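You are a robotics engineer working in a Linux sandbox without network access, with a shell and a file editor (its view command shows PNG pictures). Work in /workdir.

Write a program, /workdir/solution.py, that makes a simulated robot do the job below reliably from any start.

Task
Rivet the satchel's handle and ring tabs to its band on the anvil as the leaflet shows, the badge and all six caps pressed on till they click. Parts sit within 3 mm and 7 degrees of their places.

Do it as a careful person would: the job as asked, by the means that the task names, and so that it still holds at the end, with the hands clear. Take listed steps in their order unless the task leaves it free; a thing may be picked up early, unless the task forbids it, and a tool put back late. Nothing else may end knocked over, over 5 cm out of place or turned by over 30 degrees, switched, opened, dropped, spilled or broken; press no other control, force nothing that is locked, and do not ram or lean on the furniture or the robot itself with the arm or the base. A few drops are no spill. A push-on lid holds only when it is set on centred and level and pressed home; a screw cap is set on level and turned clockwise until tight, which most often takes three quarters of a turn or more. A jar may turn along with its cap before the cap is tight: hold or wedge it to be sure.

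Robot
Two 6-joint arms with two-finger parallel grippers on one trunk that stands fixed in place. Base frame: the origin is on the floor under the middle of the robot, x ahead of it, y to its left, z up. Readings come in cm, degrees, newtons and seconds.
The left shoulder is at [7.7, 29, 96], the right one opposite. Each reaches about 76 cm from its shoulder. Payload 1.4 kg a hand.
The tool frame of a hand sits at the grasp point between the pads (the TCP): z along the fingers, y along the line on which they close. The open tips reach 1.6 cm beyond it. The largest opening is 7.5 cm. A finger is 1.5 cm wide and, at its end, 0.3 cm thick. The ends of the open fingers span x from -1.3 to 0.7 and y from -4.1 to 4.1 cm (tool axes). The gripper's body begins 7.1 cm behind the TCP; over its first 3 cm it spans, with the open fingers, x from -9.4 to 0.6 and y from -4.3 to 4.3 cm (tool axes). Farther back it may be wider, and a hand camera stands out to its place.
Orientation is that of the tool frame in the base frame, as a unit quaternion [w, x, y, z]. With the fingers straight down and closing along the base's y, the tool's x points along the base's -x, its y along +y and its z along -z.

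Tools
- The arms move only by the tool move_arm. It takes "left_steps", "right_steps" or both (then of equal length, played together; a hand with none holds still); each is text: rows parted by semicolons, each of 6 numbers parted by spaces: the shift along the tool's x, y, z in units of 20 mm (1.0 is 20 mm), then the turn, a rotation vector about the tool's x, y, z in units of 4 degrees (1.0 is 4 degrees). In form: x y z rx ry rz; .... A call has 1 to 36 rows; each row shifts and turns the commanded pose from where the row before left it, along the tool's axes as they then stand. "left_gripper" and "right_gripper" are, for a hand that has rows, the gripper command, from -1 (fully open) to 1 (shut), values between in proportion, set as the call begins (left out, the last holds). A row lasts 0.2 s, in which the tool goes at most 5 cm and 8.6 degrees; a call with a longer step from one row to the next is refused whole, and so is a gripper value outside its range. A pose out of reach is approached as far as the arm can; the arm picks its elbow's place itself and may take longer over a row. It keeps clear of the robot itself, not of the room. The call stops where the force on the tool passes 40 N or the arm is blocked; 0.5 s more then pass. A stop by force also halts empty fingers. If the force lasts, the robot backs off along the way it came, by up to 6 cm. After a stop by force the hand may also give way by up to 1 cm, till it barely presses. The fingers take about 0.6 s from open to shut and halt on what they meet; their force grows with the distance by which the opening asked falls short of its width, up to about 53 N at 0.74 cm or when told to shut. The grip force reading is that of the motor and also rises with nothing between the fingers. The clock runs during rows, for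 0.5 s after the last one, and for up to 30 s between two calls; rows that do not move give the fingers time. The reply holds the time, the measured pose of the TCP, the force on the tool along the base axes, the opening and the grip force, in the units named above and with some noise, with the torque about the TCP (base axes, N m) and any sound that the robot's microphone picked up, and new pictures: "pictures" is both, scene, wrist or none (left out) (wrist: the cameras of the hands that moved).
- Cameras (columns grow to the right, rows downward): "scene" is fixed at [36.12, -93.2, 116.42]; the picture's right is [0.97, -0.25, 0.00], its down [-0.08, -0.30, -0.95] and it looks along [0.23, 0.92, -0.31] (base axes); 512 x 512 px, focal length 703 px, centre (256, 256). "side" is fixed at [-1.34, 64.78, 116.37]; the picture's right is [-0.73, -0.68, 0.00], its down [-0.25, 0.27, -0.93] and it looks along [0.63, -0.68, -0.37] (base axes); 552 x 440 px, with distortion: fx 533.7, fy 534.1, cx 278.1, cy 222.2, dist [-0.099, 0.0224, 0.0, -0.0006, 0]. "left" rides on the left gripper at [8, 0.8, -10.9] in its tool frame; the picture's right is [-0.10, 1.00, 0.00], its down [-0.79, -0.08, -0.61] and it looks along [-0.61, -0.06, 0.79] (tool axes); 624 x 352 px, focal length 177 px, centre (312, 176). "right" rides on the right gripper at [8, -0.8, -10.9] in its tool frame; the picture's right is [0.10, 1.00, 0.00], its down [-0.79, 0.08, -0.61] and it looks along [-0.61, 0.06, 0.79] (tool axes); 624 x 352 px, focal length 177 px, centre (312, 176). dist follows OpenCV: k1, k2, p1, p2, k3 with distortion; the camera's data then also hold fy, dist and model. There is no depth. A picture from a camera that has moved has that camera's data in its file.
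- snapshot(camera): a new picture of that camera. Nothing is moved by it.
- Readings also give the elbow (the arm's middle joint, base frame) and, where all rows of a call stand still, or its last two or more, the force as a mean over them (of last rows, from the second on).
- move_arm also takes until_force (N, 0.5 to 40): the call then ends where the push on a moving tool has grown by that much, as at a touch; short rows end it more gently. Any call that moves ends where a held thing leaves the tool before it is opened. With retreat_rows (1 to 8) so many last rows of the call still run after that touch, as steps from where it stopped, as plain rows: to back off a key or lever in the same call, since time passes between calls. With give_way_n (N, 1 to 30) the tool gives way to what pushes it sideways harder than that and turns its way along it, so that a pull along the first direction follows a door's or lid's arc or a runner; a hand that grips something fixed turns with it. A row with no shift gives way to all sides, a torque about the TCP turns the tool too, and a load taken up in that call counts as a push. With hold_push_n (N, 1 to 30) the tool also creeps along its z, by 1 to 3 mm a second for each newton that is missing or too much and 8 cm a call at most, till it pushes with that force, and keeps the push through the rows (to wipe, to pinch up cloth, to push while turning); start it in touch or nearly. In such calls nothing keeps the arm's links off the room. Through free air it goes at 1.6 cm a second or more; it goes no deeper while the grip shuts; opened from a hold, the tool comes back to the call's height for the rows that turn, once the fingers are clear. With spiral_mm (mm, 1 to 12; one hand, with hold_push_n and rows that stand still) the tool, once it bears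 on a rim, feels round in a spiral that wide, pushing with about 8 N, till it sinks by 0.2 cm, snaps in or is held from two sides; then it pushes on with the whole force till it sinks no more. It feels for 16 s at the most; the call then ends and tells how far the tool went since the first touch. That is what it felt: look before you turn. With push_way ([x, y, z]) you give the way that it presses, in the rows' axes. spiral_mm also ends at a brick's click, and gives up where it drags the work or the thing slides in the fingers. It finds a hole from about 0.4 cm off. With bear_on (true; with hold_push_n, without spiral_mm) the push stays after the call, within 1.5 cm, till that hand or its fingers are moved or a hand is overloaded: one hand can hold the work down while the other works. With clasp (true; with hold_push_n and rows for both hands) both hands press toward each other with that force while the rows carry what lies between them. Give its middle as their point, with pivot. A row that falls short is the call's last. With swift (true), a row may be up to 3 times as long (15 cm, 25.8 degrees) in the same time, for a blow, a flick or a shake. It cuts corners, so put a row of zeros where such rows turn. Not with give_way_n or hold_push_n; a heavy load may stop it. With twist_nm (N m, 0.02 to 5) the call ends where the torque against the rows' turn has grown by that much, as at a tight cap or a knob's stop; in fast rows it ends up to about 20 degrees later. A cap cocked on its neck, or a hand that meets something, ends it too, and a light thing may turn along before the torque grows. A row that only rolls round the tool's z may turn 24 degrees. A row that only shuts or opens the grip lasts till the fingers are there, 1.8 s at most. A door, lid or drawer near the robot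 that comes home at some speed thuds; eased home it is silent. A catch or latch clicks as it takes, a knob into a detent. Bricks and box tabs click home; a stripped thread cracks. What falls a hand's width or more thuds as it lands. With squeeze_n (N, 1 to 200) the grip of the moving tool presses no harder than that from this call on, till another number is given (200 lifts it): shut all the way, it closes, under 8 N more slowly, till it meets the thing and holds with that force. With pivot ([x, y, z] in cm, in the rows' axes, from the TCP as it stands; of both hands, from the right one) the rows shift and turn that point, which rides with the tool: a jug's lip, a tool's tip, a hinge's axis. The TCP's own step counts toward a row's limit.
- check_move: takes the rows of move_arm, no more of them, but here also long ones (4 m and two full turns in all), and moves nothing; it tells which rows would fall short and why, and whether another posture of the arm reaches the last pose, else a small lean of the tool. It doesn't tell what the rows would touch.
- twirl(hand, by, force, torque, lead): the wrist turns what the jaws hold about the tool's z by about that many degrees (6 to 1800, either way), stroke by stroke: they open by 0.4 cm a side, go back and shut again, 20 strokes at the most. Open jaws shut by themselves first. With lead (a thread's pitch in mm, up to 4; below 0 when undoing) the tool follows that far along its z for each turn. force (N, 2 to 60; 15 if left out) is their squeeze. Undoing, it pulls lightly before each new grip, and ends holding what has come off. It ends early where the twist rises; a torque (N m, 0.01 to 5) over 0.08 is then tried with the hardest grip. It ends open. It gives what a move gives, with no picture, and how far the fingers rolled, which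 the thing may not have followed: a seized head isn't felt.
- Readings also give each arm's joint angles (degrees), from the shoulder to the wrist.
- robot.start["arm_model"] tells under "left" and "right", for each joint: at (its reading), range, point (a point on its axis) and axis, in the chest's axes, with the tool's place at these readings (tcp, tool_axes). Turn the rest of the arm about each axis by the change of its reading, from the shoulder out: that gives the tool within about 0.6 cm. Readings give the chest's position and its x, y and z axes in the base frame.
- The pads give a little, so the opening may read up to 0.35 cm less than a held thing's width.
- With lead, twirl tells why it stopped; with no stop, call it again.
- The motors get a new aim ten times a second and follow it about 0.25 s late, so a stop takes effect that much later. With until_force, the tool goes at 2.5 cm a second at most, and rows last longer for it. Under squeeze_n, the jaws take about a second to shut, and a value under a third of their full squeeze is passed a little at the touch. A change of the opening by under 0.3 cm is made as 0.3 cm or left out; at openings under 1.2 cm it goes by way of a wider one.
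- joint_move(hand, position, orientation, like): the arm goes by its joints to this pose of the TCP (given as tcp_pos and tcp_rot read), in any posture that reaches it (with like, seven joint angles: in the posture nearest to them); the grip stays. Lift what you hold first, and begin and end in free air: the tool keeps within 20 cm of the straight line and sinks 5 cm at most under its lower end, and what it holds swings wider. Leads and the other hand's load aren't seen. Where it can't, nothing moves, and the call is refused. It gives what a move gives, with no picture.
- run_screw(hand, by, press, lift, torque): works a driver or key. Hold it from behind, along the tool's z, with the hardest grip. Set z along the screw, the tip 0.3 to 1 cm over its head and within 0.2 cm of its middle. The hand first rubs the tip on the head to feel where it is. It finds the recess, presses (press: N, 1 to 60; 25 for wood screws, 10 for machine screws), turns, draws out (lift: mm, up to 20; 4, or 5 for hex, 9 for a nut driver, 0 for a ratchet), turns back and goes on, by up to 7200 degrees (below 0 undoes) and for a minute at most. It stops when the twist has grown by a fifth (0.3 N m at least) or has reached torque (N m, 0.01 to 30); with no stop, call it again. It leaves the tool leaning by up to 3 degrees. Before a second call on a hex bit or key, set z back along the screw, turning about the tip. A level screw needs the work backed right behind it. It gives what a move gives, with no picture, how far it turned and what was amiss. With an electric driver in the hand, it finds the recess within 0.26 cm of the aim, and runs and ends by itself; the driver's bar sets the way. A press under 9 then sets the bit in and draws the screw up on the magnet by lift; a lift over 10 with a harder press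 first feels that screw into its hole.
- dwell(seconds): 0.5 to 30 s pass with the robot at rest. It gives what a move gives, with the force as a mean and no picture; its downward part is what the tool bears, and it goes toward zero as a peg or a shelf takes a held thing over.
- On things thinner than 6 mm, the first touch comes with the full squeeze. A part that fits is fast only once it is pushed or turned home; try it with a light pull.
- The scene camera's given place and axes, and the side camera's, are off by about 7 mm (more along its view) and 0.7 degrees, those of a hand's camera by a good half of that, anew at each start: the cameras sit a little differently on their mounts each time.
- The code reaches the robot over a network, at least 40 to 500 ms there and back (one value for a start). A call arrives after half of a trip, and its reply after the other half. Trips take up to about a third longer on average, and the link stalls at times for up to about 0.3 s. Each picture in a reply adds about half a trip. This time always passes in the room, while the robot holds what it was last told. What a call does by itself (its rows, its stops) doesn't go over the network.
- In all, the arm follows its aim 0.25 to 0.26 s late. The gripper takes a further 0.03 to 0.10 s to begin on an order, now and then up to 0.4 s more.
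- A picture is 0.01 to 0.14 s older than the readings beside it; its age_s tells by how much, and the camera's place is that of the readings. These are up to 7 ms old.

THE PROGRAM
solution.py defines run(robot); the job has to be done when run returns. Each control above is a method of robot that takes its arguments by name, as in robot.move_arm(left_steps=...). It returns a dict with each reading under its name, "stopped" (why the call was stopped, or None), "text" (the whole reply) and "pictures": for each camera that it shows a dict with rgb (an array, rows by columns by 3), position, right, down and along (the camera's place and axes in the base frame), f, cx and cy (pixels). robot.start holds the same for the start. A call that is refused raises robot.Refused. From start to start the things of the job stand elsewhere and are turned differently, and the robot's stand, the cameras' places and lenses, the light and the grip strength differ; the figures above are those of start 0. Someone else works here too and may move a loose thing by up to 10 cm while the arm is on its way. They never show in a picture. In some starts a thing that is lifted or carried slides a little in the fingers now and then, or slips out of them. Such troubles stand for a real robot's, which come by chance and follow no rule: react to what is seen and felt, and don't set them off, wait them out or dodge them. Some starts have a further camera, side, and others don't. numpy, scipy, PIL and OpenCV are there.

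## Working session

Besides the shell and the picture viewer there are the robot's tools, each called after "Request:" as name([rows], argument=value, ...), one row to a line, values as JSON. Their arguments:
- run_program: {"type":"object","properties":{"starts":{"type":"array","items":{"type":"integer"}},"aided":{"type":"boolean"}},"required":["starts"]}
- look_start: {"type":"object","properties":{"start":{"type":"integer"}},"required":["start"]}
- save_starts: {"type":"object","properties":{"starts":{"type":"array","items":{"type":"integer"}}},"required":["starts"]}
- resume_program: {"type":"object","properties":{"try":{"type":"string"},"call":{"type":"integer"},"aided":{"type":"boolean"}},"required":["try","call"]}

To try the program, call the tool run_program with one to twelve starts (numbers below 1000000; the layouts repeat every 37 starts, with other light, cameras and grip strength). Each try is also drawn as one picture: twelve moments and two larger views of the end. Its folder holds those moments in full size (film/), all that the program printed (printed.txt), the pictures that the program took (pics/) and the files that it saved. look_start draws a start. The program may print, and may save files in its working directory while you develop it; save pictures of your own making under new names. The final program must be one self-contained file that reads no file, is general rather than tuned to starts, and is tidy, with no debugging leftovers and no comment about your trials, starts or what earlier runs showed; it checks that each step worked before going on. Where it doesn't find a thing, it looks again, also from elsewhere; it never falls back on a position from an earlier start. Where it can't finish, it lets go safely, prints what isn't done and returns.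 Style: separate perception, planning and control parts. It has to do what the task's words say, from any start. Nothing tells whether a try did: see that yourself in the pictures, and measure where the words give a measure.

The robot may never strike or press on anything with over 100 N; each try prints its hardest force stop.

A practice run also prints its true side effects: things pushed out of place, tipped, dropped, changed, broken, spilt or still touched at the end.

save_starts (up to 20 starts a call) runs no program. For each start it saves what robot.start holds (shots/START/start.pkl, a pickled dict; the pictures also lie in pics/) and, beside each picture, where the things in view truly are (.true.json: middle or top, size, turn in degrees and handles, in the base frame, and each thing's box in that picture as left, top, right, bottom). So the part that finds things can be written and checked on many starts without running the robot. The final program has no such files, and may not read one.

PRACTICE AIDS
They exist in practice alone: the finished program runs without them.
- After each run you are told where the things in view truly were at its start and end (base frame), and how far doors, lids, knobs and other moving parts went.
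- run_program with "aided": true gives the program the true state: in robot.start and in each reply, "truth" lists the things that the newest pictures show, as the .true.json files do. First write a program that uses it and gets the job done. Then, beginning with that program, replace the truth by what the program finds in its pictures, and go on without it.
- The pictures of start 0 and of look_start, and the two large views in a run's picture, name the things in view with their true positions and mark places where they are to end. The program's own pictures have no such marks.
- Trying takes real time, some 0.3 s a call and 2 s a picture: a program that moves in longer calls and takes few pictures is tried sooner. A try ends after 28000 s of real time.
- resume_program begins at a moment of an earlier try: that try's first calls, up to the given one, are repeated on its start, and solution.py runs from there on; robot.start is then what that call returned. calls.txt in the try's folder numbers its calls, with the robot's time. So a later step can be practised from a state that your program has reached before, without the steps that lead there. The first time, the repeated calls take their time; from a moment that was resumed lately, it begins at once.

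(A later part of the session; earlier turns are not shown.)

```bash
cd /workdir && cat src/50_hands.py
```

```text
class Astray(Trouble):
    """Parts are not where, or not what, they were thought to be."""

    def __init__(self, bodies, place):
        super().__init__("a %s is not where it should be" % bodies[0].shape.name)
        self.bodies, self.place = bodies, place


class Hands:
    """Takes parts up and sets them down, with the pictures guiding the arms."""

    SQUEEZE, FIRM_SQUEEZE, TOUCH = 30, 50, 3.6  # the forces of grips and of a dab, in N
    PRESSES = (20, 25, 29, 33, 36, 39)

    def __init__(self, robot):
        self.arms = {hand: Arm(robot, hand) for hand in ("right", "left")}
        self.arm = self.arms["left"]
        self.scene = self.planner = self.watch = None
        self.held = self.transfer = self.width = None
        self.first_hold = self.hold = None  # the held part's pose in the tool frame: at first, and since it last slid

    @property
    def snaps(self):
        return sum(arm.snaps for arm in self.arms.values())

    def headroom(self):
        """The height above which the way is free, and the corners of the hand and its load."""
        floor = TABLE + 10 if self.scene is None else self.scene.top() + 2
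        load = [apply(self.held.pose, self.held.shape.corners)] if self.held else []
        return floor, np.vstack([gripper(LOOKING).corners, *load])

    def go(self, target, **options):
        self.arm.travel(target, *self.headroom(), **options)

    def park(self):
        self.go(station(self.arm.eye, *PARKED))

    def use(self, eye):
        """Makes this eye's arm the working one, and takes the other out of its way."""
        if self.arm.eye is not eye:
            self.park()
        self.arm = self.arms[eye.hand]
        return self.arm

    def can_go(self, eye, *targets):
        return self.use(eye).can_travel(targets, *self.headroom())

    def first_possible(self, transfers):
        """The first of the transfers that the robot would let its arm make, or None."""
        refused = []
        for transfer in itertools.takewhile(lambda _: len(refused) < 40, itertools.islice(transfers, 400)):
            targets = np.array([transfer.start, transfer.goal]) @ transfer.grasp.fingers
            if all(eye is not transfer.eye or abs(targets - other)[:, :3, :3].max() > 0.2
                   or abs(targets - other).max() > 3 for eye, other in refused):
                if self.can_go(transfer.eye, *targets):
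                    return transfer
                refused.append((transfer.eye, targets))
        return None

    def tour(self):
        """Views of the whole table from well above it."""
        views = []
        for arm in self.arms.values():
            self.use(arm.eye)
            for stop in TOUR:
                self.go(station(arm.eye, *stop), rest=4, opening=7.5, look=True)
                views.append(arm.view())
        return views

    def see(self, trust=1.0):
        view = self.watch.add(self.arm.view())
        self.arm.drift = self.arm.drift + trust * (view.slack - self.arm.drift)
        keep(view, self)  #D
        return view

    def visit(self, target, unsure=(), **options):
        """Goes to the target and has a first look from there."""
        self.go(target, look=True, **options)
        self.watch = Watch(self.scene, unsure)
        return self.see()

    def look_round(self, place, count, unsure=(), along=0 * Z):
        """Up to so many near views of a place, from different sides, or else along a direction."""
        views, self.watch = [], Watch(self.scene, unsure)
        for _ in range(count):
            options = heapq.merge(*(self.planner.view_poses(arm.eye, place, views, along, 3 * (arm is not self.arm))
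                                    for arm in self.arms.values()), key=lambda option: option[0])
            for _, eye, target in itertools.islice(options, 30):
                if self.can_go(eye, target):
                    self.go(target, opening=LOOKING, look=True)
                    views.append(self.see())
                    break
        return views

    def pick(self, body, transfer):
        arm, grasp = self.use(transfer.eye), transfer.grasp
        body.pose = transfer.start

        def above(height):
            return shifted(body.pose @ grasp.fingers, height * Z)

        def gap():
            return clearance(gripper(round(grasp.opening, 1)), above(0), self.scene.standing(body))

        planned_gap = gap()
        views = [self.visit(above(3), [body], opening=grasp.opening)]
        refind(body, views, self.scene.bodies())
        if body.shape in ROUND: print('  gold %.2f' % gold_match(body, views), describe(reidentify(body, views, self.scene.standing(body))))  #D
        print(' seen', twist_between(transfer.start, body.pose), body.fits, TR(arm, body))  #D
        if belies(views[0], body, self.scene.bodies(), 7 if body.shape.radius < 5 else -1):
            raise Astray([body], transfer.start[:3, 3])
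        arm.reach(above(2), 1)
        arm.reach(above(1.2), 0.6, look=True)
        views.append(self.see())
        refine(body, views, self.scene.bodies(), (2, 1.5))
        if gap() < min(0.05, planned_gap - 0.08):
            raise Trouble("there is no room for the fingers at the %s" % body.shape.name)
        arm.reach(above(0.5), 0.5)
        arm.reach(above(0), 0.4)
        miss = arm.settle(above(0), 0.12)
        print(' at grasp err', twist_between(above(0), arm.fingers), arm.force)  #D
        if miss > 0.5:
            raise Astray([body], body.place)
        self.shut_on(body, grasp)
        self.transfer = transfer
        arm.lift(2.5)
        self.check_grip()

    def shut_on(self, body, grasp):
        """Shuts the fingers on a part and finds how it sits between them."""
        arm = self.arm
        squeeze = self.FIRM_SQUEEZE if body.shape is HANDLE else self.SQUEEZE
        arm.grip(0, squeeze, look=True)
        if body.shape is POST and arm.opening > grasp.width + 0.3:  # on the head instead of the shaft
            print(' shut on head', arm.opening)  #D
            arm.grip(grasp.opening)
            arm.lift(0.7)
            arm.grip(0, squeeze, look=True)
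        print(' shut w %.2f of %.2f' % (arm.opening, grasp.width), said(arm))  #D
        view, stood = self.see(), body.pose
        held = inverse(view.fingers) @ stood
        body.pose, body.holder = shifted(held, -apply(held, grasp.point_in_part)[1] * Y), arm.eye
        track_shutting(body, view, self.scene.bodies())
        print('  in hand', twist_between(held, body.pose), 'w', self.arm.opening, terr(self.arm, body, view))  #D
        if not 0.75 * grasp.width - 0.1 < arm.opening < grasp.width + 0.3 or belies(view, body, self.scene.bodies(), 40):
            body.pose, body.holder = stood, None
            arm.grip(grasp.opening)
            raise Astray([body], body.place)
        if body in self.scene.loose:
            body.berth = stood
        self.held, self.first_hold, self.hold, self.width = body, body.pose, body.pose, arm.opening

    def check_grip(self):
        """Makes sure that the part is still between the fingers."""
        if self.arm.opening < 0.5 * self.width:
            body, self.held = self.held, None
            print('LOST', body.shape.name, self.arm.opening, self.arm.fingers[:3, 3], said(self.arm), TR(self.arm, body))  #D
            raise Astray([body], self.arm.fingers[:3, 3])

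    def check_hold(self, view):
        """Finds how the part sits between the fingers now."""
        self.check_grip()
        body = self.held
        body.pose = self.hold
        track(body, view, self.scene.bodies(), self.first_hold)
        print('  in hand', body.fits, twist_between(self.hold, body.pose), 'w', self.arm.opening, terr(self.arm, body, view))  #D
        if norm(apply(body.pose, body.shape.outermost) - apply(self.hold, body.shape.outermost)).max() > 0.15:
            self.hold = body.pose

    def carrying(self, goal):
        """The pose of the fingers that brings the held part to the goal."""
        body, transfer = self.held, self.transfer
        fingers = goal @ inverse(body.pose)
        if body.shape in ROUND:
            spin = turn_of(transfer.goal @ transfer.grasp.fingers @ inverse(fingers)) @ goal[:3, 2]
            fingers = goal @ pose(turn=spin * Z) @ inverse(body.pose)
        return fingers

    def carry(self, aside=0 * Z):
        """Brings the held part to well above its goal."""
        self.check_hold(self.visit(self.carrying(shifted(self.transfer.goal, 3 * Z + aside))))

    def come_down(self, goal, height):
        """Brings the held part down to this height over goal() in short steps, learning the arm's lag."""
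        for step, extra in enumerate((1.0, 0.6, 0.3, 0.0)):
            self.arm.reach(self.carrying(shifted(goal(), (height + extra) * Z)), max(1 / (step + 1), 0.4), look=step == 2)
            if step == 2:
                self.check_hold(self.see())

    def dab(self, goal, gain, sink=0.0):
        """Sets the held part down lightly at the goal, or as much lower as it may sink, and learns
        this share of the miss; tells whether the part came to rest there. A post or cap hides its
        place, so only the other parts are looked at."""
        arm, target, look = self.arm, self.carrying(goal), self.held.shape not in ROUND
        bearing = apply(goal, self.transfer.grasp.point_in_part * (self.held.shape.radius > 5))
        smooth = arm.touch(shifted(target, -sink * Z), bearing, self.TOUCH - 4.5 * sink, 0.3 + sink, look=look)
        self.check_grip()
        miss = twist_between(target, arm.fingers)
        arm.allow_for(gain * miss * smooth)
        if not smooth:
            print('   KICK', said(arm))  #D
            arm.lift(2.5)
            return False
        if look:
            self.watch = Watch(self.scene)
            self.check_hold(self.see(0.5))
        print('   dab', miss[:3], 'seen', twist_between(goal, (VV[-1] if look else arm).fingers @ self.held.pose), 'h %.2f' % self.height(), arm.force.round(1), *said(arm))  #D
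        return norm(miss[:2]) < 0.6

    def seen_pose(self):
        """The pose of the held part in the latest picture."""
        return outer_frame(self.watch.views[-1], self.held)

    def height(self):
        """How high the held part is by the joints' readings alone, which tell small changes best."""
        return apply(self.arm.eye.fingers(self.arm.joints), self.hold[:3, 3])[2]

    def count_level(self, level):
        """Counts the held part as slid along the line of sight until it is at this height; a picture
        tells least how far off it is."""
        fingers, body = self.arm.fingers, self.held
        rise = level - apply(fingers, body.place)[2]
        ray = unit(apply(fingers, body.place) - (fingers @ inverse(self.arm.eye.grip))[:3, 3])
        shift = ray * np.clip(rise, -0.6, 0.6) * ray[2] / (ray[2] ** 2 + 0.17)
        self.hold = body.pose = shifted(body.pose, (*shift[:2], rise) @ fingers[:3, :3])
        print('   levelled', shift, terr(self.arm, self.held, VV[-1]))  #D

    def feel_round(self, entry, sink, has_entered, first):
        """Dabs along a stretch of a spiral round entry(); tells whether the held part has entered."""
        for attempt in range(first, first + 8):
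            offset = 0.035 * np.sqrt(attempt) * np.array([np.cos(2.4 * attempt), np.sin(2.4 * attempt), 0])
            if not self.dab(shifted(entry(), offset), max(0.25, 0.6 / (1 + 0.5 * (attempt - first))), sink):
                break
            if has_entered():
                print('  DABS', self.held.shape.name, self.arm.hand, attempt + 1)  #D
                return True
        return False

    def thread(self, entry, ends):
        """Feels for the posts' tips at entry() until these ends of the held part are well over them."""
        def has_entered():
            errors = apply(self.arm.fingers @ self.held.pose, ends) - apply(entry(), ends)
            print('    ends', errors.ravel())  #D
            if ends.any() and norm(twist_between(self.first_hold, self.hold)[3:]) > 12:
                raise Trouble("the %s has turned between the fingers" % self.held.shape.name)
            return errors[:, 2].max() < -0.25

        for first in range(0, 32, 8):
            self.come_down(entry, 0.4)
            if self.feel_round(entry, 0.45, has_entered, first):
                return
        raise Trouble("the %s does not go over its posts" % self.held.shape.name)

    def insert(self, entry, depth, enough):
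        """Feels for entry(), a hole of this depth, until the held part sinks by enough. If the hole
        is shallow, a dab beside it tells first how high the part stands when it has missed."""
        def has_entered():
            misses.append(self.height())
            aside = norm((self.seen_pose() - entry())[:2, 3]) if self.held.shape is BADGE else 0
            return enough < np.median(misses[:-1]) - misses[-1] < 2 * depth and aside < 0.13

        place, shallow = entry()[:3, 3], depth < 0.3
        outward = unit((place - self.arm.kinematics.base) * [1, 1, 0])
        beside = 0.45 * shallow * outward * (1 if outward @ (self.scene.anvil.place - place) > 0.5 else -1)
        for first in range(0, 32, 8):
            self.come_down(lambda: shifted(entry(), beside), 0.4)
            if shallow:
                if not self.dab(shifted(entry(), beside), 0.6):
                    continue
                self.count_level(place[2])
            misses = [self.height() + place[2] - apply(self.arm.fingers, self.held.place)[2]]
            if self.feel_round(entry, depth + 0.05, has_entered, first):
                return
        raise Trouble("the %s does not go into its place" % self.held.shape.name)

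    def press_held(self):
        """Presses the held part on where it stands, harder each time; tells whether it has snapped."""
        arm = self.arm
        target = arm.fingers
        for force in self.PRESSES:
            snapped = arm.press(target, apply(target, self.held.place), force)
            moved = twist_between(target, arm.fingers)
            if snapped or arm.reply["stopped"] or norm(moved[:3]) > 0.5:
                break
        print('  SNAPHELD', self.held.shape.name, snapped, force, 'tilt %.0f' % angle_between(target[:3, 2], -Z), 'r %.0f' % norm((target[:3, 3] - arm.kinematics.base)[:2]), 'w', arm.opening, moved)  #D
        return snapped

    def let_go(self):
        arm, body = self.arm, self.held
        body.pose, body.holder, self.held = arm.fingers @ body.pose, None, None
        arm.reach(shifted(arm.fingers, 0.1 * Z), opening=self.width + 0.9, rest=3)
        arm.lift(3)

    def set_down(self):
        """Lets the held part go at its goal, where that needs no fitting."""
        body, goal = self.held, self.transfer.goal
        self.come_down(lambda: goal, 0.1)
        self.arm.settle(self.carrying(shifted(goal, 0.05 * Z)), 0.4, 0.06, 4)
        self.let_go()
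        body.pose = levelled(body.pose, goal)

    def press_home(self, body):
        """Presses on a part with the fingertips, harder each time; tells whether it has snapped."""
        push = self.first_possible(self.planner.transfers(body.pose, [body.pose], pushes_on(body.shape),
                                                          self.scene.standing(body)))
        if push is None:
            raise Trouble("no hand gets at the %s" % body.shape.name)
        arm = self.arm
        print('PUSH', plan_text(body, push), 'r %.0f' % norm((body.place - arm.kinematics.base)[:2]))  #D

        def above(height):
            return shifted(push.goal @ push.grasp.fingers, body.place - push.goal[:3, 3] + height * Z)

        self.visit(above(2.5), opening=0.35, squeeze_n=200)
        for step, height in enumerate((1.6, 1.1, 0.7)):
            arm.reach(above(height), 1 / (step + 1), look=step == 1)
            if step == 1:
                self.see()
        top = body.place + body.shape.corners[:, 2].max() * Z
        for _ in range(6):
            arm.touch(above(0), top, self.TOUCH)
            error = twist_between(above(0), arm.fingers)
            print('   on top', error[:3], arm.force, arm.opening)  #D
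            if norm(error[:2]) < 0.15:
                break
            arm.allow_for(0.5 * error)
        if norm(error[:3]) > 0.45 or arm.opening > 0.8:
            raise Trouble("the fingertips do not get onto the %s" % body.shape.name)
        target = shifted(above(0), error[:3])
        for force in self.PRESSES:
            snapped = arm.press(target, top, force)
            if snapped or arm.reply["stopped"] or norm(twist_between(target, arm.fingers)[:3]) > 0.35:
                break
        print('  SNAP', body.shape.name, snapped, force)  #D
        arm.lift(2.5)
        return snapped
```

```bash
cd /workdir && cat src/40_arm.py
```

```text
# =============================================================================================
# Control
# =============================================================================================


class Arm:
    """Moves one arm. Targets are true poses of the fingers; aims are poses as the motors read them."""

    COMPLIANCE = np.array([0.65, 0.65, 0.67, 4.9, 4.7, 4.7])  # degrees per N m
    BACKLASH = np.array([0.11, 0, 0, 0, 0, 0])  # of the joints that no weight holds to one side

    def __init__(self, robot, hand):
        self.robot, self.hand = robot, hand
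        self.eye = Eye(hand, robot.start)
        self.kinematics = self.eye.kinematics
        self.drift = np.zeros(6)  # the slack of the joints in the latest picture
        self.joints = self.kinematics.joints(read_tool(robot.start, hand))
        self.snaps = 0
        self.note(robot.start)
        self.aim = self.kinematics.tool(self.joints)
        self.lead = np.eye(4)  # from the aim, as it is counted here, to what the motors are really told

    def note(self, reply):
        self.reply = reply
        motors = self.kinematics.joints(read_tool(reply, self.hand))
        self.eye.lash = np.clip(self.joints - motors, -self.BACKLASH, self.BACKLASH)
        self.joints = motors + self.eye.lash
        self.opening = reply[self.hand + "_grip_width"]
        self.force = np.array(reply.get(self.hand + "_mean force", reply[self.hand + "_ft_force"]))
        self.snaps += any(line.startswith("heard") and ("snap" in line or "click" in line)
                          for line in reply.get("text", "").splitlines())

    @property
    def fingers(self):
        return self.eye.fingers(self.joints + self.drift)

    def command(self, target):
        """The aim at which an arm without friction would have its fingers at the target."""
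        return self.kinematics.tool(self.eye.joints_for(target) - self.drift)

    def row(self, aim):
        """The row that takes the aim there, rounded as the robot rounds it."""
        step = inverse(self.aim) @ aim
        shift, turn = step[:3, 3].round(2), turn_of(step).round(2)
        if max(norm(shift), norm(turn)) < 0.025:
            return "0 0 0 0 0 0"
        self.aim = self.aim @ pose(shift, turn)
        return " ".join("%g" % value for value in np.r_[shift / 2, turn / 4])

    def play(self, aims, rest=2, opening=None, look=False, **options):
        """Plays the aims, one a row, and rests for some rows; tells whether all were played."""
        aims = [*aims, *[aims[-1] if aims else self.aim] * rest]
        if opening is not None:
            options[self.hand + "_gripper"] = float(np.clip(1 - opening / 3.75, -1, 1))
        for first in range(0, len(aims), 36):
            if look and first + 36 >= len(aims):
                options["pictures"] = "wrist"
            start = self.aim
            options[self.hand + "_steps"] = ";".join(self.row(aim) for aim in aims[first:first + 36])
            try:
                self.note(self.robot.move_arm(**options))
            except self.robot.Refused as refusal:
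                self.aim = start
                raise Trouble("a move was refused: %s" % refusal)
            if self.reply["stopped"] or "out of reach" in self.reply["text"]:
                self.aim = self.kinematics.tool(self.joints)
                if self.reply["stopped"]:  # the motors are now told just this pose
                    self.aim = inverse(self.lead) @ self.aim
                return False
        return True

    def recount(self, twist):
        """Counts the aim as lying elsewhere by this twist, so that later moves end less far by it."""
        aim = nudged(self.aim, twist)
        self.lead, self.aim = self.lead @ self.aim @ inverse(aim), aim

    def follow(self, gain):
        """Counts the aim as being nearer to where the arm is, so that later moves make up for its lag."""
        self.recount(gain * twist_between(self.aim, self.kinematics.tool(self.joints)))

    def line(self, start, end, pace=1.0):
        """Aims that lead from start to end in a straight line; pace is in cm a row."""
        twist = twist_between(start, end)
        count = int(max(norm(twist[:3]) / pace, norm(twist[3:]) / 7.5)) + 1
        return [nudged(start, twist * (k + 1) / count) for k in range(count)]

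    def raised(self, aim, floor, corners):
        """The aim lifted until these corners of the tool frame are above the floor, drawn in if
        that is out of reach, and kept off the trunk."""
        lowest = apply(self.eye.fingers(self.kinematics.joints(aim)), corners)[:, 2].min()
        aim = shifted(aim, max(floor - lowest, 0) * Z)
        inward = unit((self.kinematics.base - aim[:3, 3]) * [1, 1, 0])
        for _ in range(40):
            if self.kinematics.joints(aim)[2] < 30:
                aim = shifted(aim, 0.25 * inward)
            elif self.kinematics.trunk_gap(aim) < 2:
                aim = shifted(aim, (0.25, 0, 0.15))
            else:
                break
        return aim

    def route(self, start, end, floor, corners):
        """Aims that lead up, across with all joints turning evenly, and down."""
        twist = twist_between(start, end)
        if norm(twist[:2]) < 1.5 and norm(twist[3:]) < 8:
            return self.line(start, end)
        first, last = self.kinematics.joints(start), self.kinematics.joints(end)
        count = int(max(norm(twist[:3]) / 3, norm(twist[3:]) / 6, abs(last - first).max() / 6)) + 2
        across = [self.raised(self.kinematics.tool(joints), floor, corners) for joints in np.linspace(first, last, count)]
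        aims = self.line(start, across[0], 2.0) + across[:1]
        for aim in across[1:] + across[-1:]:
            aims += self.line(aims[-1], aim, 4.5)
        return aims + self.line(aims[-1], end, 1.5)

    def travel(self, target, floor, corners, **options):
        """Goes to the target by way of the floor; the fingers open or shut only once they are up there."""
        up = self.raised(self.aim, floor, corners)
        if abs(options.get("opening", self.opening) - self.opening) > 0.5 and up[2, 3] > self.aim[2, 3] + 1:
            self.play(self.line(self.aim, up, 2.0), rest=0)
        if not self.play(self.route(self.aim, self.command(target), floor, corners), **options):
            print('TRAVEL', said(self))  #D
            raise Trouble("the %s arm was stopped on its way" % self.hand)

    def can_travel(self, targets, floor, corners):
        """Whether the robot would let the arm travel to these targets, one after the other."""
        start, rows = self.aim, []
        for target in targets:
            aims = self.route(self.aim, self.command(target), floor, corners)
            rows += [self.row(aims[k]) for k in np.unique(np.linspace(0, len(aims) - 1, 14).round().astype(int))]
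        self.aim = start
        text = self.robot.check_move(**{self.hand + "_steps": ";".join(rows)})["text"]
        if "short" in text: print('  refused', self.hand, text[:150])  #D
        return "short" not in text

    def reach(self, target, gain=0.0, pace=0.5, **options):
        """Goes straight to the target, making up for this share of the present lag."""
        self.follow(gain)
        return self.play(self.line(self.aim, self.command(target), pace), **options)

    def settle(self, target, across, height=0.08, tries=8):
        """Shifts about until the fingertips are near their place at the target, or meet something;
        returns how far they are from there."""
        for attempt in range(tries + 1):
            error = apply(self.fingers, FINGER_END * Z) - apply(target, FINGER_END * Z)
            slack = 1 + 0.1 * attempt
            near = norm(error[:2]) < across * slack and abs(error[2]) < height * slack
            if near or attempt == tries or norm(self.force) > 7:
                return norm(error)
            self.reach(target, 0.5)

    def lift(self, height):
        """Goes up, and also forward if the trunk is in the way."""
        if not self.play(self.line(self.aim, shifted(self.aim, height * Z), 0.5)) and "body" in self.reply["text"]:
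            self.play(self.line(self.aim, shifted(self.aim, (5, 0, height)), 0.5))

    def grip(self, opening, squeeze=200, **options):
        """Shuts or opens the fingers and gives them time."""
        self.play([], rest=8 if opening == 0 else 4, opening=opening, squeeze_n=squeeze, **options)

    def pushing(self, target, point, force):
        """The aim at which the fingers stay at the target while they push down on a point."""
        joints = self.eye.joints_for(target) - self.drift
        _, axes, pivots = self.kinematics.chain(joints)
        torques = np.cross(axes, point - self.eye.errors[16:] - pivots) @ (-0.01 * force * Z)
        return self.kinematics.tool(joints + self.COMPLIANCE * torques)

    def touch(self, target, point, force, clear=0.3, **options):
        """Hops onto the target and leans lightly on a point there. The aim hops much higher than
        the fingers do, as friction holds them back both ways. Tells whether that went smoothly."""
        top, above, down = (self.command(shifted(target, height * Z)) for height in (clear + 1.1, clear, 0))
        rise = shifted(self.aim, max(top[2, 3] - self.aim[2, 3], 0) * Z)
        return self.play([*self.line(self.aim, rise, 0.8), *self.line(rise, top, 0.5), *self.line(top, above, 0.6),
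                          *self.line(above, down, 0.2), *self.line(down, self.pushing(target, point, force), 0.3)],
                         **options)

    def press(self, target, point, force):
        """Leans on a point, pushes briefly with this force and eases off; tells whether it snapped."""
        snaps, aims = self.snaps, [self.aim]
        for each in (*np.arange(3, min(force, 20), 3), force, force, force / 2, force / 4, 2):
            aims += self.line(aims[-1], self.pushing(target, point, each), 3.5)
        self.play(aims[1:], squeeze_n=200)
        print('   press', force, self.fingers[:3, 3] - target[:3, 3], self.force, said(self))  #D
        return self.snaps > snaps

    def allow_for(self, error):
        """Makes later moves end less far by this twist, as far as it is level and small."""
        limits = np.array([0.2, 0.2, 0, 0, 0, 0.6])
        self.recount(np.clip(error, -limits, limits))

    def view(self):
        if self.hand not in self.reply["pictures"]:
            self.play([], rest=1, look=True)
        return View(self.eye, self.reply)
```

```bash
cd /workdir && cat src/30_plan.py
```

```text
# =============================================================================================
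# Planning
# =============================================================================================

TIP_CORNERS = np.array([-0.52, 0.7])  # the x of the two corners of a finger's tip
ALL_ROUND = range(0, 360, 15)
PRESSING_TILT = 12  # puts the wrist above the fingertips, so that it does not kick aside when a part gives

# The places from which the right hand surveys the table, each with its yaw, tilt and lean; the
# left hand takes their mirror images.
TOUR = [((30, -20, 96), 20, 0, 0), ((40, -10, 92), 10, 0, 0), ((48, -13, 89), 20, 14, 0), ((42, -10, 87), 70, 5, 0),
        ((43, -28, 88), 75, 5, 0), ((36, -18, 90), 30, 0, 24), ((36, -16, 89), 20, 0, -24), ((38, -17, 88), -45, 0, 0),
        ((26, -12, 88), 0, -8, 0), ((28, -30, 88), -10, 0, 0)]
PARKED = ((24, -42, 98), -20, 0, 0)


def station(eye, place, yaw, tilt, lean):
    """A pose that is given for the right hand, for this eye's hand."""
    side = eye.kinematics.sign
    return pointing(np.multiply(place, (1, side, 1)), yaw * side, tilt, lean * side)


class Slot:
    """The place of one part: along the anvil, above its top, and the slots on whose parts it is
    centred. The badge and the caps stand proud of their places until they are pressed."""

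    def __init__(self, shape, along, height, yaws, anchors=()):
        self.shape, self.along, self.yaws, self.anchors = shape, along, yaws, anchors
        self.proud = {BADGE: 0.14, CAP: 0.15}.get(shape, 0)
        self.height = height + self.proud
        self.ends = np.outer((-1, 1), X) * {STRIP: 12.1, BAND: 12.1, HANDLE: 9.6, BADGE: 1.1}.get(shape, 0)
        self.part, self.done = None, False

    def __str__(self):
        return "the %s at %.1f cm from the anvil's middle" % (self.shape.name, self.along)

    def goals(self, scene):
        return [scene.on_anvil(self.along, self.height, yaw) for yaw in self.yaws]

    def home(self, scene, near):
        """The goal that is turned most like a given pose, centred on the anchors as they stand."""
        goal = max(self.goals(scene), key=lambda goal: goal[:3, 0] @ near[:3, 0])
        if not self.anchors:
            return goal
        offsets = np.array([slot.part.place - scene.on_anvil(slot.along)[:3, 3] for slot in self.anchors])
        levers = np.array([slot.along - self.along for slot in self.anchors])
        turn = np.degrees(levers @ offsets @ scene.anvil.pose[:3, 1] / max(levers @ levers, 1))
        return nudged(goal, np.r_[offsets.mean(0)[:2], 0, 0, 0, turn])


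def leaflet_steps():
    """The slots in the order of the leaflet; those of one list are checked together."""
    posts = [Slot(POST, along, -DIMPLE_DEPTH, ALL_ROUND) for along in POST_PLACES]
    on_band = STRIP_THICKNESS + BAND_THICKNESS
    band = Slot(BAND, 0, STRIP_THICKNESS, (0, 180), posts)
    singles = [Slot(STRIP, 0, 0, (0, 180), posts), band, Slot(BADGE, 0, on_band, (0, 180), [band]),
               Slot(TAB, POST_PLACES[5], on_band, [0], posts[5:]), Slot(TAB, POST_PLACES[0], on_band, [180], posts[:1]),
               Slot(HANDLE, 0, on_band, (0, 180), posts[1:5]),
               *(Slot(CAP, post.along, on_band + FOOT_THICKNESS, ALL_ROUND, [post]) for post in posts[::-1])]
    return [posts[:2:-1], posts[:3], *([slot] for slot in singles)]


class Grasp:
    """A pose of the fingers on a part, the width that they hold, and how far they open for it."""

    def __init__(self, fingers, width, opening, cost=0.0):
        self.fingers, self.width, self.opening, self.cost = fingers, width, opening, cost
        self.point_in_part = apply(fingers, FINGER_END * Z)


def pinch(point, yaw, tilt, pad_x, pad_height=0.0, lean=0.0):
    """The pose of fingers that have this point of their pads at the given point."""
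    return pointing(point, yaw, tilt, lean) @ pose((-pad_x, 0, pad_height - FINGER_END))


def corner_drop(pad_x, tilt):
    """How far the lowest corner of tilted fingertips is below this point of their ends."""
    return np.max((TIP_CORNERS - pad_x) * np.sin(np.radians(tilt)))


def pinch_down_to(level, along, yaw, tilt, lean=0.0, pad_x=None):
    """The pose of fingers whose lowest corner is on this level, beside the given x."""
    pad_x = np.interp(tilt, (-15, 5), (0.0, 0.35)) if pad_x is None else pad_x
    return pinch((along, 0, level + corner_drop(pad_x, tilt)), yaw, tilt, pad_x, 0, lean)


def tilt_cost(tilt, best=5):
    return ((tilt - best) / 30) ** 2 + max(tilt - 45, -20 - tilt, 0) / 3


@functools.cache
def grasps_of(shape):
    """The ways to hold a part for putting it in its place."""
    tilts = np.r_[-34, -30:51:5, 53]
    if shape is POST:
        return [Grasp(pinch_down_to(level, 0, yaw, tilt), 0.36, 1.8, cost + tilt_cost(tilt))
                for yaw in ALL_ROUND for tilt in tilts for level, cost in ((0.75, 0), (1.05, 5))]
    if shape is CAP:
        return ([Grasp(pinch_down_to(0.14, 0, yaw, tilt), 1.14, 2.3, tilt_cost(tilt, PRESSING_TILT))
                 for yaw in ALL_ROUND for tilt in tilts]
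                + [Grasp(pinch_down_to(0.1, 0, yaw, tilt, 0, pad_x), 1.14, 1.9, 3 + tilt_cost(tilt))
                   for yaw in ALL_ROUND for tilt, pad_x in ((20, -0.4), (30, -0.15), (40, 0.05))])
    if shape in (STRIP, BAND):
        width = np.ptp(shape.corners[:, 1])
        overhanging = [(-0.45 - 0.03 * abs(lean), lean, abs(lean) / 2) for lean in (0, -7, 7, -14, 14)]
        return [Grasp(pinch_down_to(level, along, yaw, tilt, lean), width, width + 1.4,
                      cost + tilt_cost(tilt) + max(tilt - 30, 0) / 5 + (along / 5) ** 2)
                for yaw in (0, 180) for tilt in tilts[4:-1] for along in np.arange(-11, 11.1)
                for level, lean, cost in [*overhanging, (0.0, 0, 25)]]
    if shape is HANDLE:
        return [Grasp(pinch((0, 0, 4.46), yaw, tilt, 0, 0.9, lean), 1.72, 3.6, tilt_cost(tilt) + (lean / 20) ** 2)
                for yaw in (0, 180) for tilt in tilts for lean in np.arange(-60, 61, 7.5)]
    if shape is TAB:
        return ([Grasp(pinch((RING, 0, 1.7), yaw, tilt, 0.1), 0.34, 1.8, tilt_cost(tilt))
                 for yaw in (-90, 90) for tilt in tilts]
                + [Grasp(pinch_down_to(0.45, RING, yaw, tilt), 3.0, 4.4, 1 + tilt_cost(tilt))
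                   for yaw in (0, 180) for tilt in tilts])
    return [Grasp(pinch_down_to(0.27, 0, yaw, tilt, 0, np.interp(tilt, (-15, 15), (-0.37, 0.55))),
                  width, width + 1.4, cost + tilt_cost(tilt))
            for yaws, width, cost in (((0, 180), 1.76, 0), ((-90, 90), 3.92, 3)) for yaw in yaws for tilt in tilts]


def fallen_grasps(body, turns=(-90, 90)):
    """The ways to hold a fallen post or cap by its head; unless other turns are given, across the
    head, for turning it about its y axis."""
    middle = apply(body.pose, (0, 0, POST_HEAD / 2 if body.shape is POST else 0.42))
    rise = middle[2] - max(apply(body.pose, body.shape.corners)[:, 2].min(), TABLE) - 0.12
    grasps = []
    for turn, tilt in itertools.product(turns, range(-33, 52, 6)):
        pad_x = np.interp(tilt, (-27, 45), (0.05, 0.3))
        pad_height = (rise - corner_drop(pad_x, tilt)) / np.cos(np.radians(tilt))
        fingers = pinch(middle, heading(body.pose[:3, 1]) + turn, tilt, pad_x, pad_height)
        grasps.append(Grasp(inverse(body.pose) @ fingers, 1.12, 2.2, (wrap(turn, 90) / 15) ** 2))
    return grasps


@functools.cache
def pushes_on(shape):
    """The ways to set the fingertips on the top of a part."""
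    top = shape.corners[:, 2].max() * Z
    return [Grasp(pinch(top, yaw, tilt, 0.6), 0.3, 0.3, ((tilt - PRESSING_TILT) / 5) ** 2)
            for yaw in ALL_ROUND for tilt in range(6, 49, 3)]


def clearance(shape, placed, obstacles):
    """The least gap between a shape at a pose and the obstacles, up to 1.5 cm."""
    edges = apply(placed, shape.edges)
    gap = 1.5
    for body in obstacles:
        near = edges[norm(edges - apply(body.pose, body.shape.middle)) < body.shape.radius + 1.5]
        if len(near):
            gap = min(gap, body.shape.distance(apply(inverse(body.pose), near)),
                      shape.distance(apply(inverse(placed) @ body.pose, body.shape.edges)))
    return gap


def clearance_above(shape, placed, obstacles):
    """As clearance, also on the way down to that pose."""
    return min(clearance(shape, shifted(placed, rise * Z), obstacles) for rise in (0, 1.3, 3))


def crowding_at(fingers, opening, obstacles):
    """The cost of bringing the fingers down to a pose among obstacles. They may end close above
    what the part lies on, but need room at their sides."""
    hand = gripper(round(opening, 1))
    last = clearance(hand, fingers, obstacles)
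    if last < -0.15:
        return np.inf
    beside = min(clearance(hand, shifted(fingers, rise * Z), obstacles) for rise in (0.5, 1.5, 3))
    cost = 12 * max(1 - beside / 0.65, 0) ** 2 + 3 * max(1 - last / 0.3, 0) ** 2 + 20 * (min(last, beside) < 0.02)
    return cost if beside > -0.15 else np.inf


class Transfer:
    """One carry of a part: the hand, its grasp, and the poses at which it takes and leaves the part."""

    def __init__(self, eye, grasp, start, goal, cost, crowding):
        self.eye, self.grasp, self.start, self.goal = eye, grasp, start, goal
        self.cost, self.crowding = cost + crowding, crowding  # in all, and of the obstacles at the goal


class Planner:
    """Chooses hands, grasps, stopovers and viewpoints that suit the arms and keep clear of things."""

    FRONT, BACK, LEFT = -20, 19, 34  # how far the table is free, in the frame of the bench

    def __init__(self, scene, eyes):
        self.scene, self.eyes = scene, eyes
        self.mishaps = []  # the poses of the fingers at which something has gone wrong

    def bad_luck(self, fingers):
        """The cost of coming back to where something has gone wrong, turned in the same way."""
        twists = [twist_between(mishap, fingers) for mishap in self.mishaps]
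        return 4 * sum(norm(twist[:2]) < 2 and abs(twist[2]) < 4 and norm(twist[3:]) < 20 for twist in twists)

    def strain(self, eye, fingers):
        """How awkward each of these poses is for the arm; infinite where it is out of reach."""
        kinematics, corners = eye.kinematics, gripper(2.0).outermost
        heights = fingers[..., 2, :3] @ corners.T + fingers[..., 2, 3:] - TABLE
        free = np.all(heights > np.interp(FINGER_END - corners[:, 2], (0, 6), (-0.15, 0.45)), -1)
        fingers, costs = fingers[free], np.where(free, 0.0, np.inf)
        for rise in (0, 2.5):
            joints = kinematics.joints(shifted(fingers, rise * Z - eye.errors[16:])) - eye.errors[:6]
            room = kinematics.margins(joints) - [5, 5, 7, 4, 4, 4]
            tight = np.maximum(1 - room / [15, 15, 49, 15, 15, 15], 0) ** 2 @ [1, 1, 3.8, 1, 1, 1]
            folded = np.sum(np.maximum((joints[:, [0, 2]] - [60, 135]) / 12, 0) ** 2, -1)
            gap = kinematics.trunk_gap(shifted(fingers, rise * Z))
            near_trunk = 4 * np.maximum(1 - gap / 4, 0) ** 2
            costs[free] += np.where((room.min(-1) > 0) & (gap > 0.5), tight + folded + near_trunk, np.inf)
        fingers = inverse(self.scene.bench) @ fingers
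        x, y, z = np.moveaxis(fingers[:, :3, :3] @ corners.T + fingers[:, :3, 3:], 1, 0)
        costs[free] += 2 * np.maximum(x - self.BACK - 0.3 * z, 0).max(-1) + 0.2 * np.maximum(y - self.LEFT - z, 0).max(-1)
        return costs

    def strains(self, eye, places, holds, place_costs=0):
        """The strain of each hold on a part at each of these poses."""
        batches = np.array_split(np.reshape(places, (-1, 1, 4, 4)), len(places) * len(holds) // 5000 + 1)
        return np.vstack([self.strain(eye, batch @ holds) for batch in batches]) + np.reshape(place_costs, (-1, 1))

    def transfers(self, start, goals, grasps, obstacles, goal_costs=0):
        """Yields the ways to carry a part from start to one of the goals, about the best first."""
        crowdings = {}

        def crowding(fingers, opening):
            key = opening, fingers.round(2).tobytes()
            if key not in crowdings:
                crowdings[key] = crowding_at(fingers, opening, obstacles) + self.bad_luck(fingers)
            return crowdings[key]

        @functools.cache
        def blindness(eye, grasp):
            cameras = [shifted(start @ grasp.fingers @ inverse(eye.grip), rise * Z)[:3, 3] for rise in (1.2, 3)]
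            spot = apply(start, [grasp.point_in_part])
            return sum(3 * any(body.shape.hides(body.pose, camera, spot, 0.3)[0] for body in obstacles
                               if body.shape in (HANDLE, TAB, ANVIL, BADGE, BAND, STRIP)) for camera in cameras)

        options = []
        holds = np.array([grasp.fingers for grasp in grasps])
        for eye in self.eyes:
            costs = self.strain(eye, start @ holds) + [grasp.cost for grasp in grasps]
            usable = np.flatnonzero(np.isfinite(costs))
            costs = costs[usable] + self.strains(eye, goals, holds[usable], goal_costs)
            options += [(costs[k, j], eye, grasps[usable[j]], goals[k]) for k, j in np.argwhere(np.isfinite(costs))]
        options.sort(key=lambda option: option[0])
        waiting = []
        for cost, eye, grasp, goal in options:
            while waiting and waiting[-1].cost <= cost:
                yield waiting.pop()
            cost += crowding(start @ grasp.fingers, grasp.opening)
            at_goal = crowding(goal @ grasp.fingers, grasp.width + 0.3) if np.isfinite(cost) else np.inf
            if np.isfinite(at_goal):
                waiting.append(Transfer(eye, grasp, start, goal, cost + blindness(eye, grasp), at_goal))
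                waiting.sort(key=lambda transfer: -transfer.cost)
        yield from reversed(waiting)

    def prospects(self, starts, goals, grasps, goal_costs=0):
        """The cost of the best transfer from each of the starts, leaving obstacles aside."""
        holds = np.array([grasp.fingers for grasp in grasps])
        return np.min([(self.strains(eye, starts, holds) + [grasp.cost for grasp in grasps]
                        + self.strains(eye, goals, holds, goal_costs).min(0, initial=np.inf)).min(1)
                       for eye in self.eyes], 0)

    def free_spots(self, body, count=6):
        """Places on the bare table in front of the anvil, apart from each other, with the most room round them."""
        spots = apply(self.scene.bench, [(-x, y, 0) for x in range(6, 17, 2) for y in range(-18, 19, 2)])
        others = np.vstack([apply(other.pose, other.shape.edges) for other in self.scene.standing(body)])
        room = np.array([min(norm((others - spot)[:, :2]).min(), 6) for spot in spots]) - 0.01 * norm(spots - body.place)
        chosen = []
        for _ in range(count):
            chosen.append(spots[room.argmax()])
            room[norm(spots - chosen[-1]) < 7] = -np.inf
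        return chosen

    def rests(self, body, tilts=(0,), drops=(0,)):
        """Poses in which a part can be let go, and their costs, which grow from tilt to tilt: on the
        bare table or, for the long flat parts, across the block, where their ends can be taken again."""
        poses, costs = [], []
        blocks = [other for other in self.scene.fixtures if other.shape is BLOCK and body.shape in (STRIP, BAND)]
        others = self.scene.standing(body, *blocks)
        flats = ([block.pose @ pose((0, y, BLOCK_TOP), yaw * Z)
                  for block in blocks for y in (0, -4, 4) for yaw in (0, -15, 15, 180, 165, 195)]
                 or [pose(spot, yaw * Z) for spot in self.free_spots(body) for yaw in ALL_ROUND])
        for flat in flats:
            front = apply(inverse(self.scene.bench) @ flat, body.shape.corners)[:, 0].min()
            gap = clearance(body.shape, flat, others)
            if gap > 0.15 if blocks else gap > 1.0 and front > self.FRONT:
                for tilt, drop in itertools.product(tilts, drops):
                    turn = pose(turn=tilt * Y)
                    poses.append(flat @ shifted(turn, (drop - apply(turn, body.shape.corners)[:, 2].min()) * Z))
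                    costs.append(0.5 * tilts.index(tilt) ** 2 + 3 * drop)
        return poses, costs

    def deliveries(self, body, goals):
        """Yields the ways to carry an upright part straight to one of the goals."""
        return self.transfers(body.pose, goals, grasps_of(body.shape), self.scene.standing(body))

    def stopovers(self, body, goals):
        """Yields the ways to carry a part to a place from which it gets to one of the goals more easily."""
        rests, _ = self.rests(body)
        grasps = grasps_of(body.shape)
        return self.transfers(body.pose, rests, grasps, self.scene.standing(body), self.prospects(rests, goals, grasps))

    def returns(self, body, start, grasps):
        """Yields the ways to put a part back where it came from, or else on the bare table."""
        rests, costs = self.rests(body)
        return self.transfers(start, [body.berth, *rests], grasps, self.scene.standing(body), [-3, *costs])

    def rightings(self, body, detour_cost):
        """Yields the ways to turn a fallen post or cap onto its base or, if it stands on its top,
        onto its side, and the ways to lay it where that is done more easily."""
        tilt, obstacles = tilt_of(body.pose), self.scene.standing(body)
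        rests, costs = self.rests(body, (90, 96, 99, 102) if tilt > 140 else (0, 12, 24, 34), (0.05, 0.25, 0.6))
        spins = [Body(body.shape, body.pose @ pose(turn=spin * Z)) for spin in (range(0, 180, 15) if tilt > 170 else [0])]
        options = [self.transfers(spun.pose, rests, fallen_grasps(spun), obstacles, costs) for spun in spins]
        layings, _ = self.rests(body, [tilt], [0.05])
        grasps = fallen_grasps(body, range(0, 360, 18) if body.shape is CAP else (-90, 90, -70, 70, -110, 110))
        detours = self.prospects(layings, rests, fallen_grasps(body), costs) + detour_cost
        return heapq.merge(*options, self.transfers(body.pose, layings, grasps, obstacles, detours), key=lambda t: t.cost)

    def access(self, body, obstacles):
        """The cost of taking an upright part up and setting it down again among these obstacles."""
        return next((transfer.cost for transfer in self.transfers(body.pose, [body.pose], grasps_of(body.shape), obstacles)),
                    np.inf)

    def needs_moving(self, body, finished):
        """Whether a tab or cap lies where the bodies of the finished work would cover it or wall it
        in, or has fallen and so needs room all round."""
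        spots = abs(apply(inverse(self.scene.anvil.pose) @ body.pose, body.shape.edges))[:, :2]
        if np.all(spots < (15.5, 3.0), 1).any() or tilt_of(body.pose) > 35:
            return True
        fixtures = self.scene.fixtures
        return body.shape is CAP and self.access(body, fixtures + finished) > max(self.access(body, fixtures) + 6, 12)

    def sweep_places(self):
        """Places from whose near views the whole table round the anvil is seen."""
        return [apply(self.scene.bench, (x, y, 0)) for x, y in (
            (-12, 22), (10, 22), (10, 8), (-12, 8), (-12, -8), (10, -8), (10, -24), (-12, -24))]

    def lookout(self, place):
        """The point over a place at which to look so that the hand keeps above whatever may be there."""
        height = 5.5 if self.scene.lacks_tall() else 1.5
        return np.r_[place[:2], max(TABLE + height, level_at(place, self.scene.supports()) + 0.5)]

    def view_poses(self, eye, place, apart_from, along, extra_cost):
        """Yields poses from which a camera sees a place closely, from other sides than the given
        views, and rather along this direction."""
        stances = list(itertools.product(ALL_ROUND, range(-20, 51, 10), (-6, -2, 1.5, 3.5, 6), (0, 4)))
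        poses = np.array([pose(place, yaw * Z) @ pointing((beyond, 0, 4.6 - 0.02 * tilt + rise), 0, tilt)
                          for yaw, tilt, beyond, rise in stances])
        cameras = poses @ inverse(eye.grip)
        sights = place - cameras[:, :3, 3]
        costs = extra_cost + self.strain(eye, poses) + (norm(sights) / 9) ** 2 + 4 * unit(sights)[:, 2] ** 2
        costs += [0.3 * max(-tilt, tilt - 40, 0) + max(-beyond, 0) for _, tilt, beyond, _ in stances]
        costs -= 20 * unit(sights) @ along
        costs[dot(unit(sights), cameras[:, :3, 2]) < 0.82] = np.inf
        for view in apart_from:
            costs += 8 * np.maximum(unit(sights * [1, 1, 0]) @ unit((place - view.camera[:3, 3]) * [1, 1, 0]), 0) ** 2
        obstacles = self.scene.standing()
        for k in np.argsort(costs):
            if np.isfinite(costs[k]) and clearance_above(LOOKING_HAND, poses[k], obstacles) > 1.2:
                yield costs[k], eye, poses[k]
```

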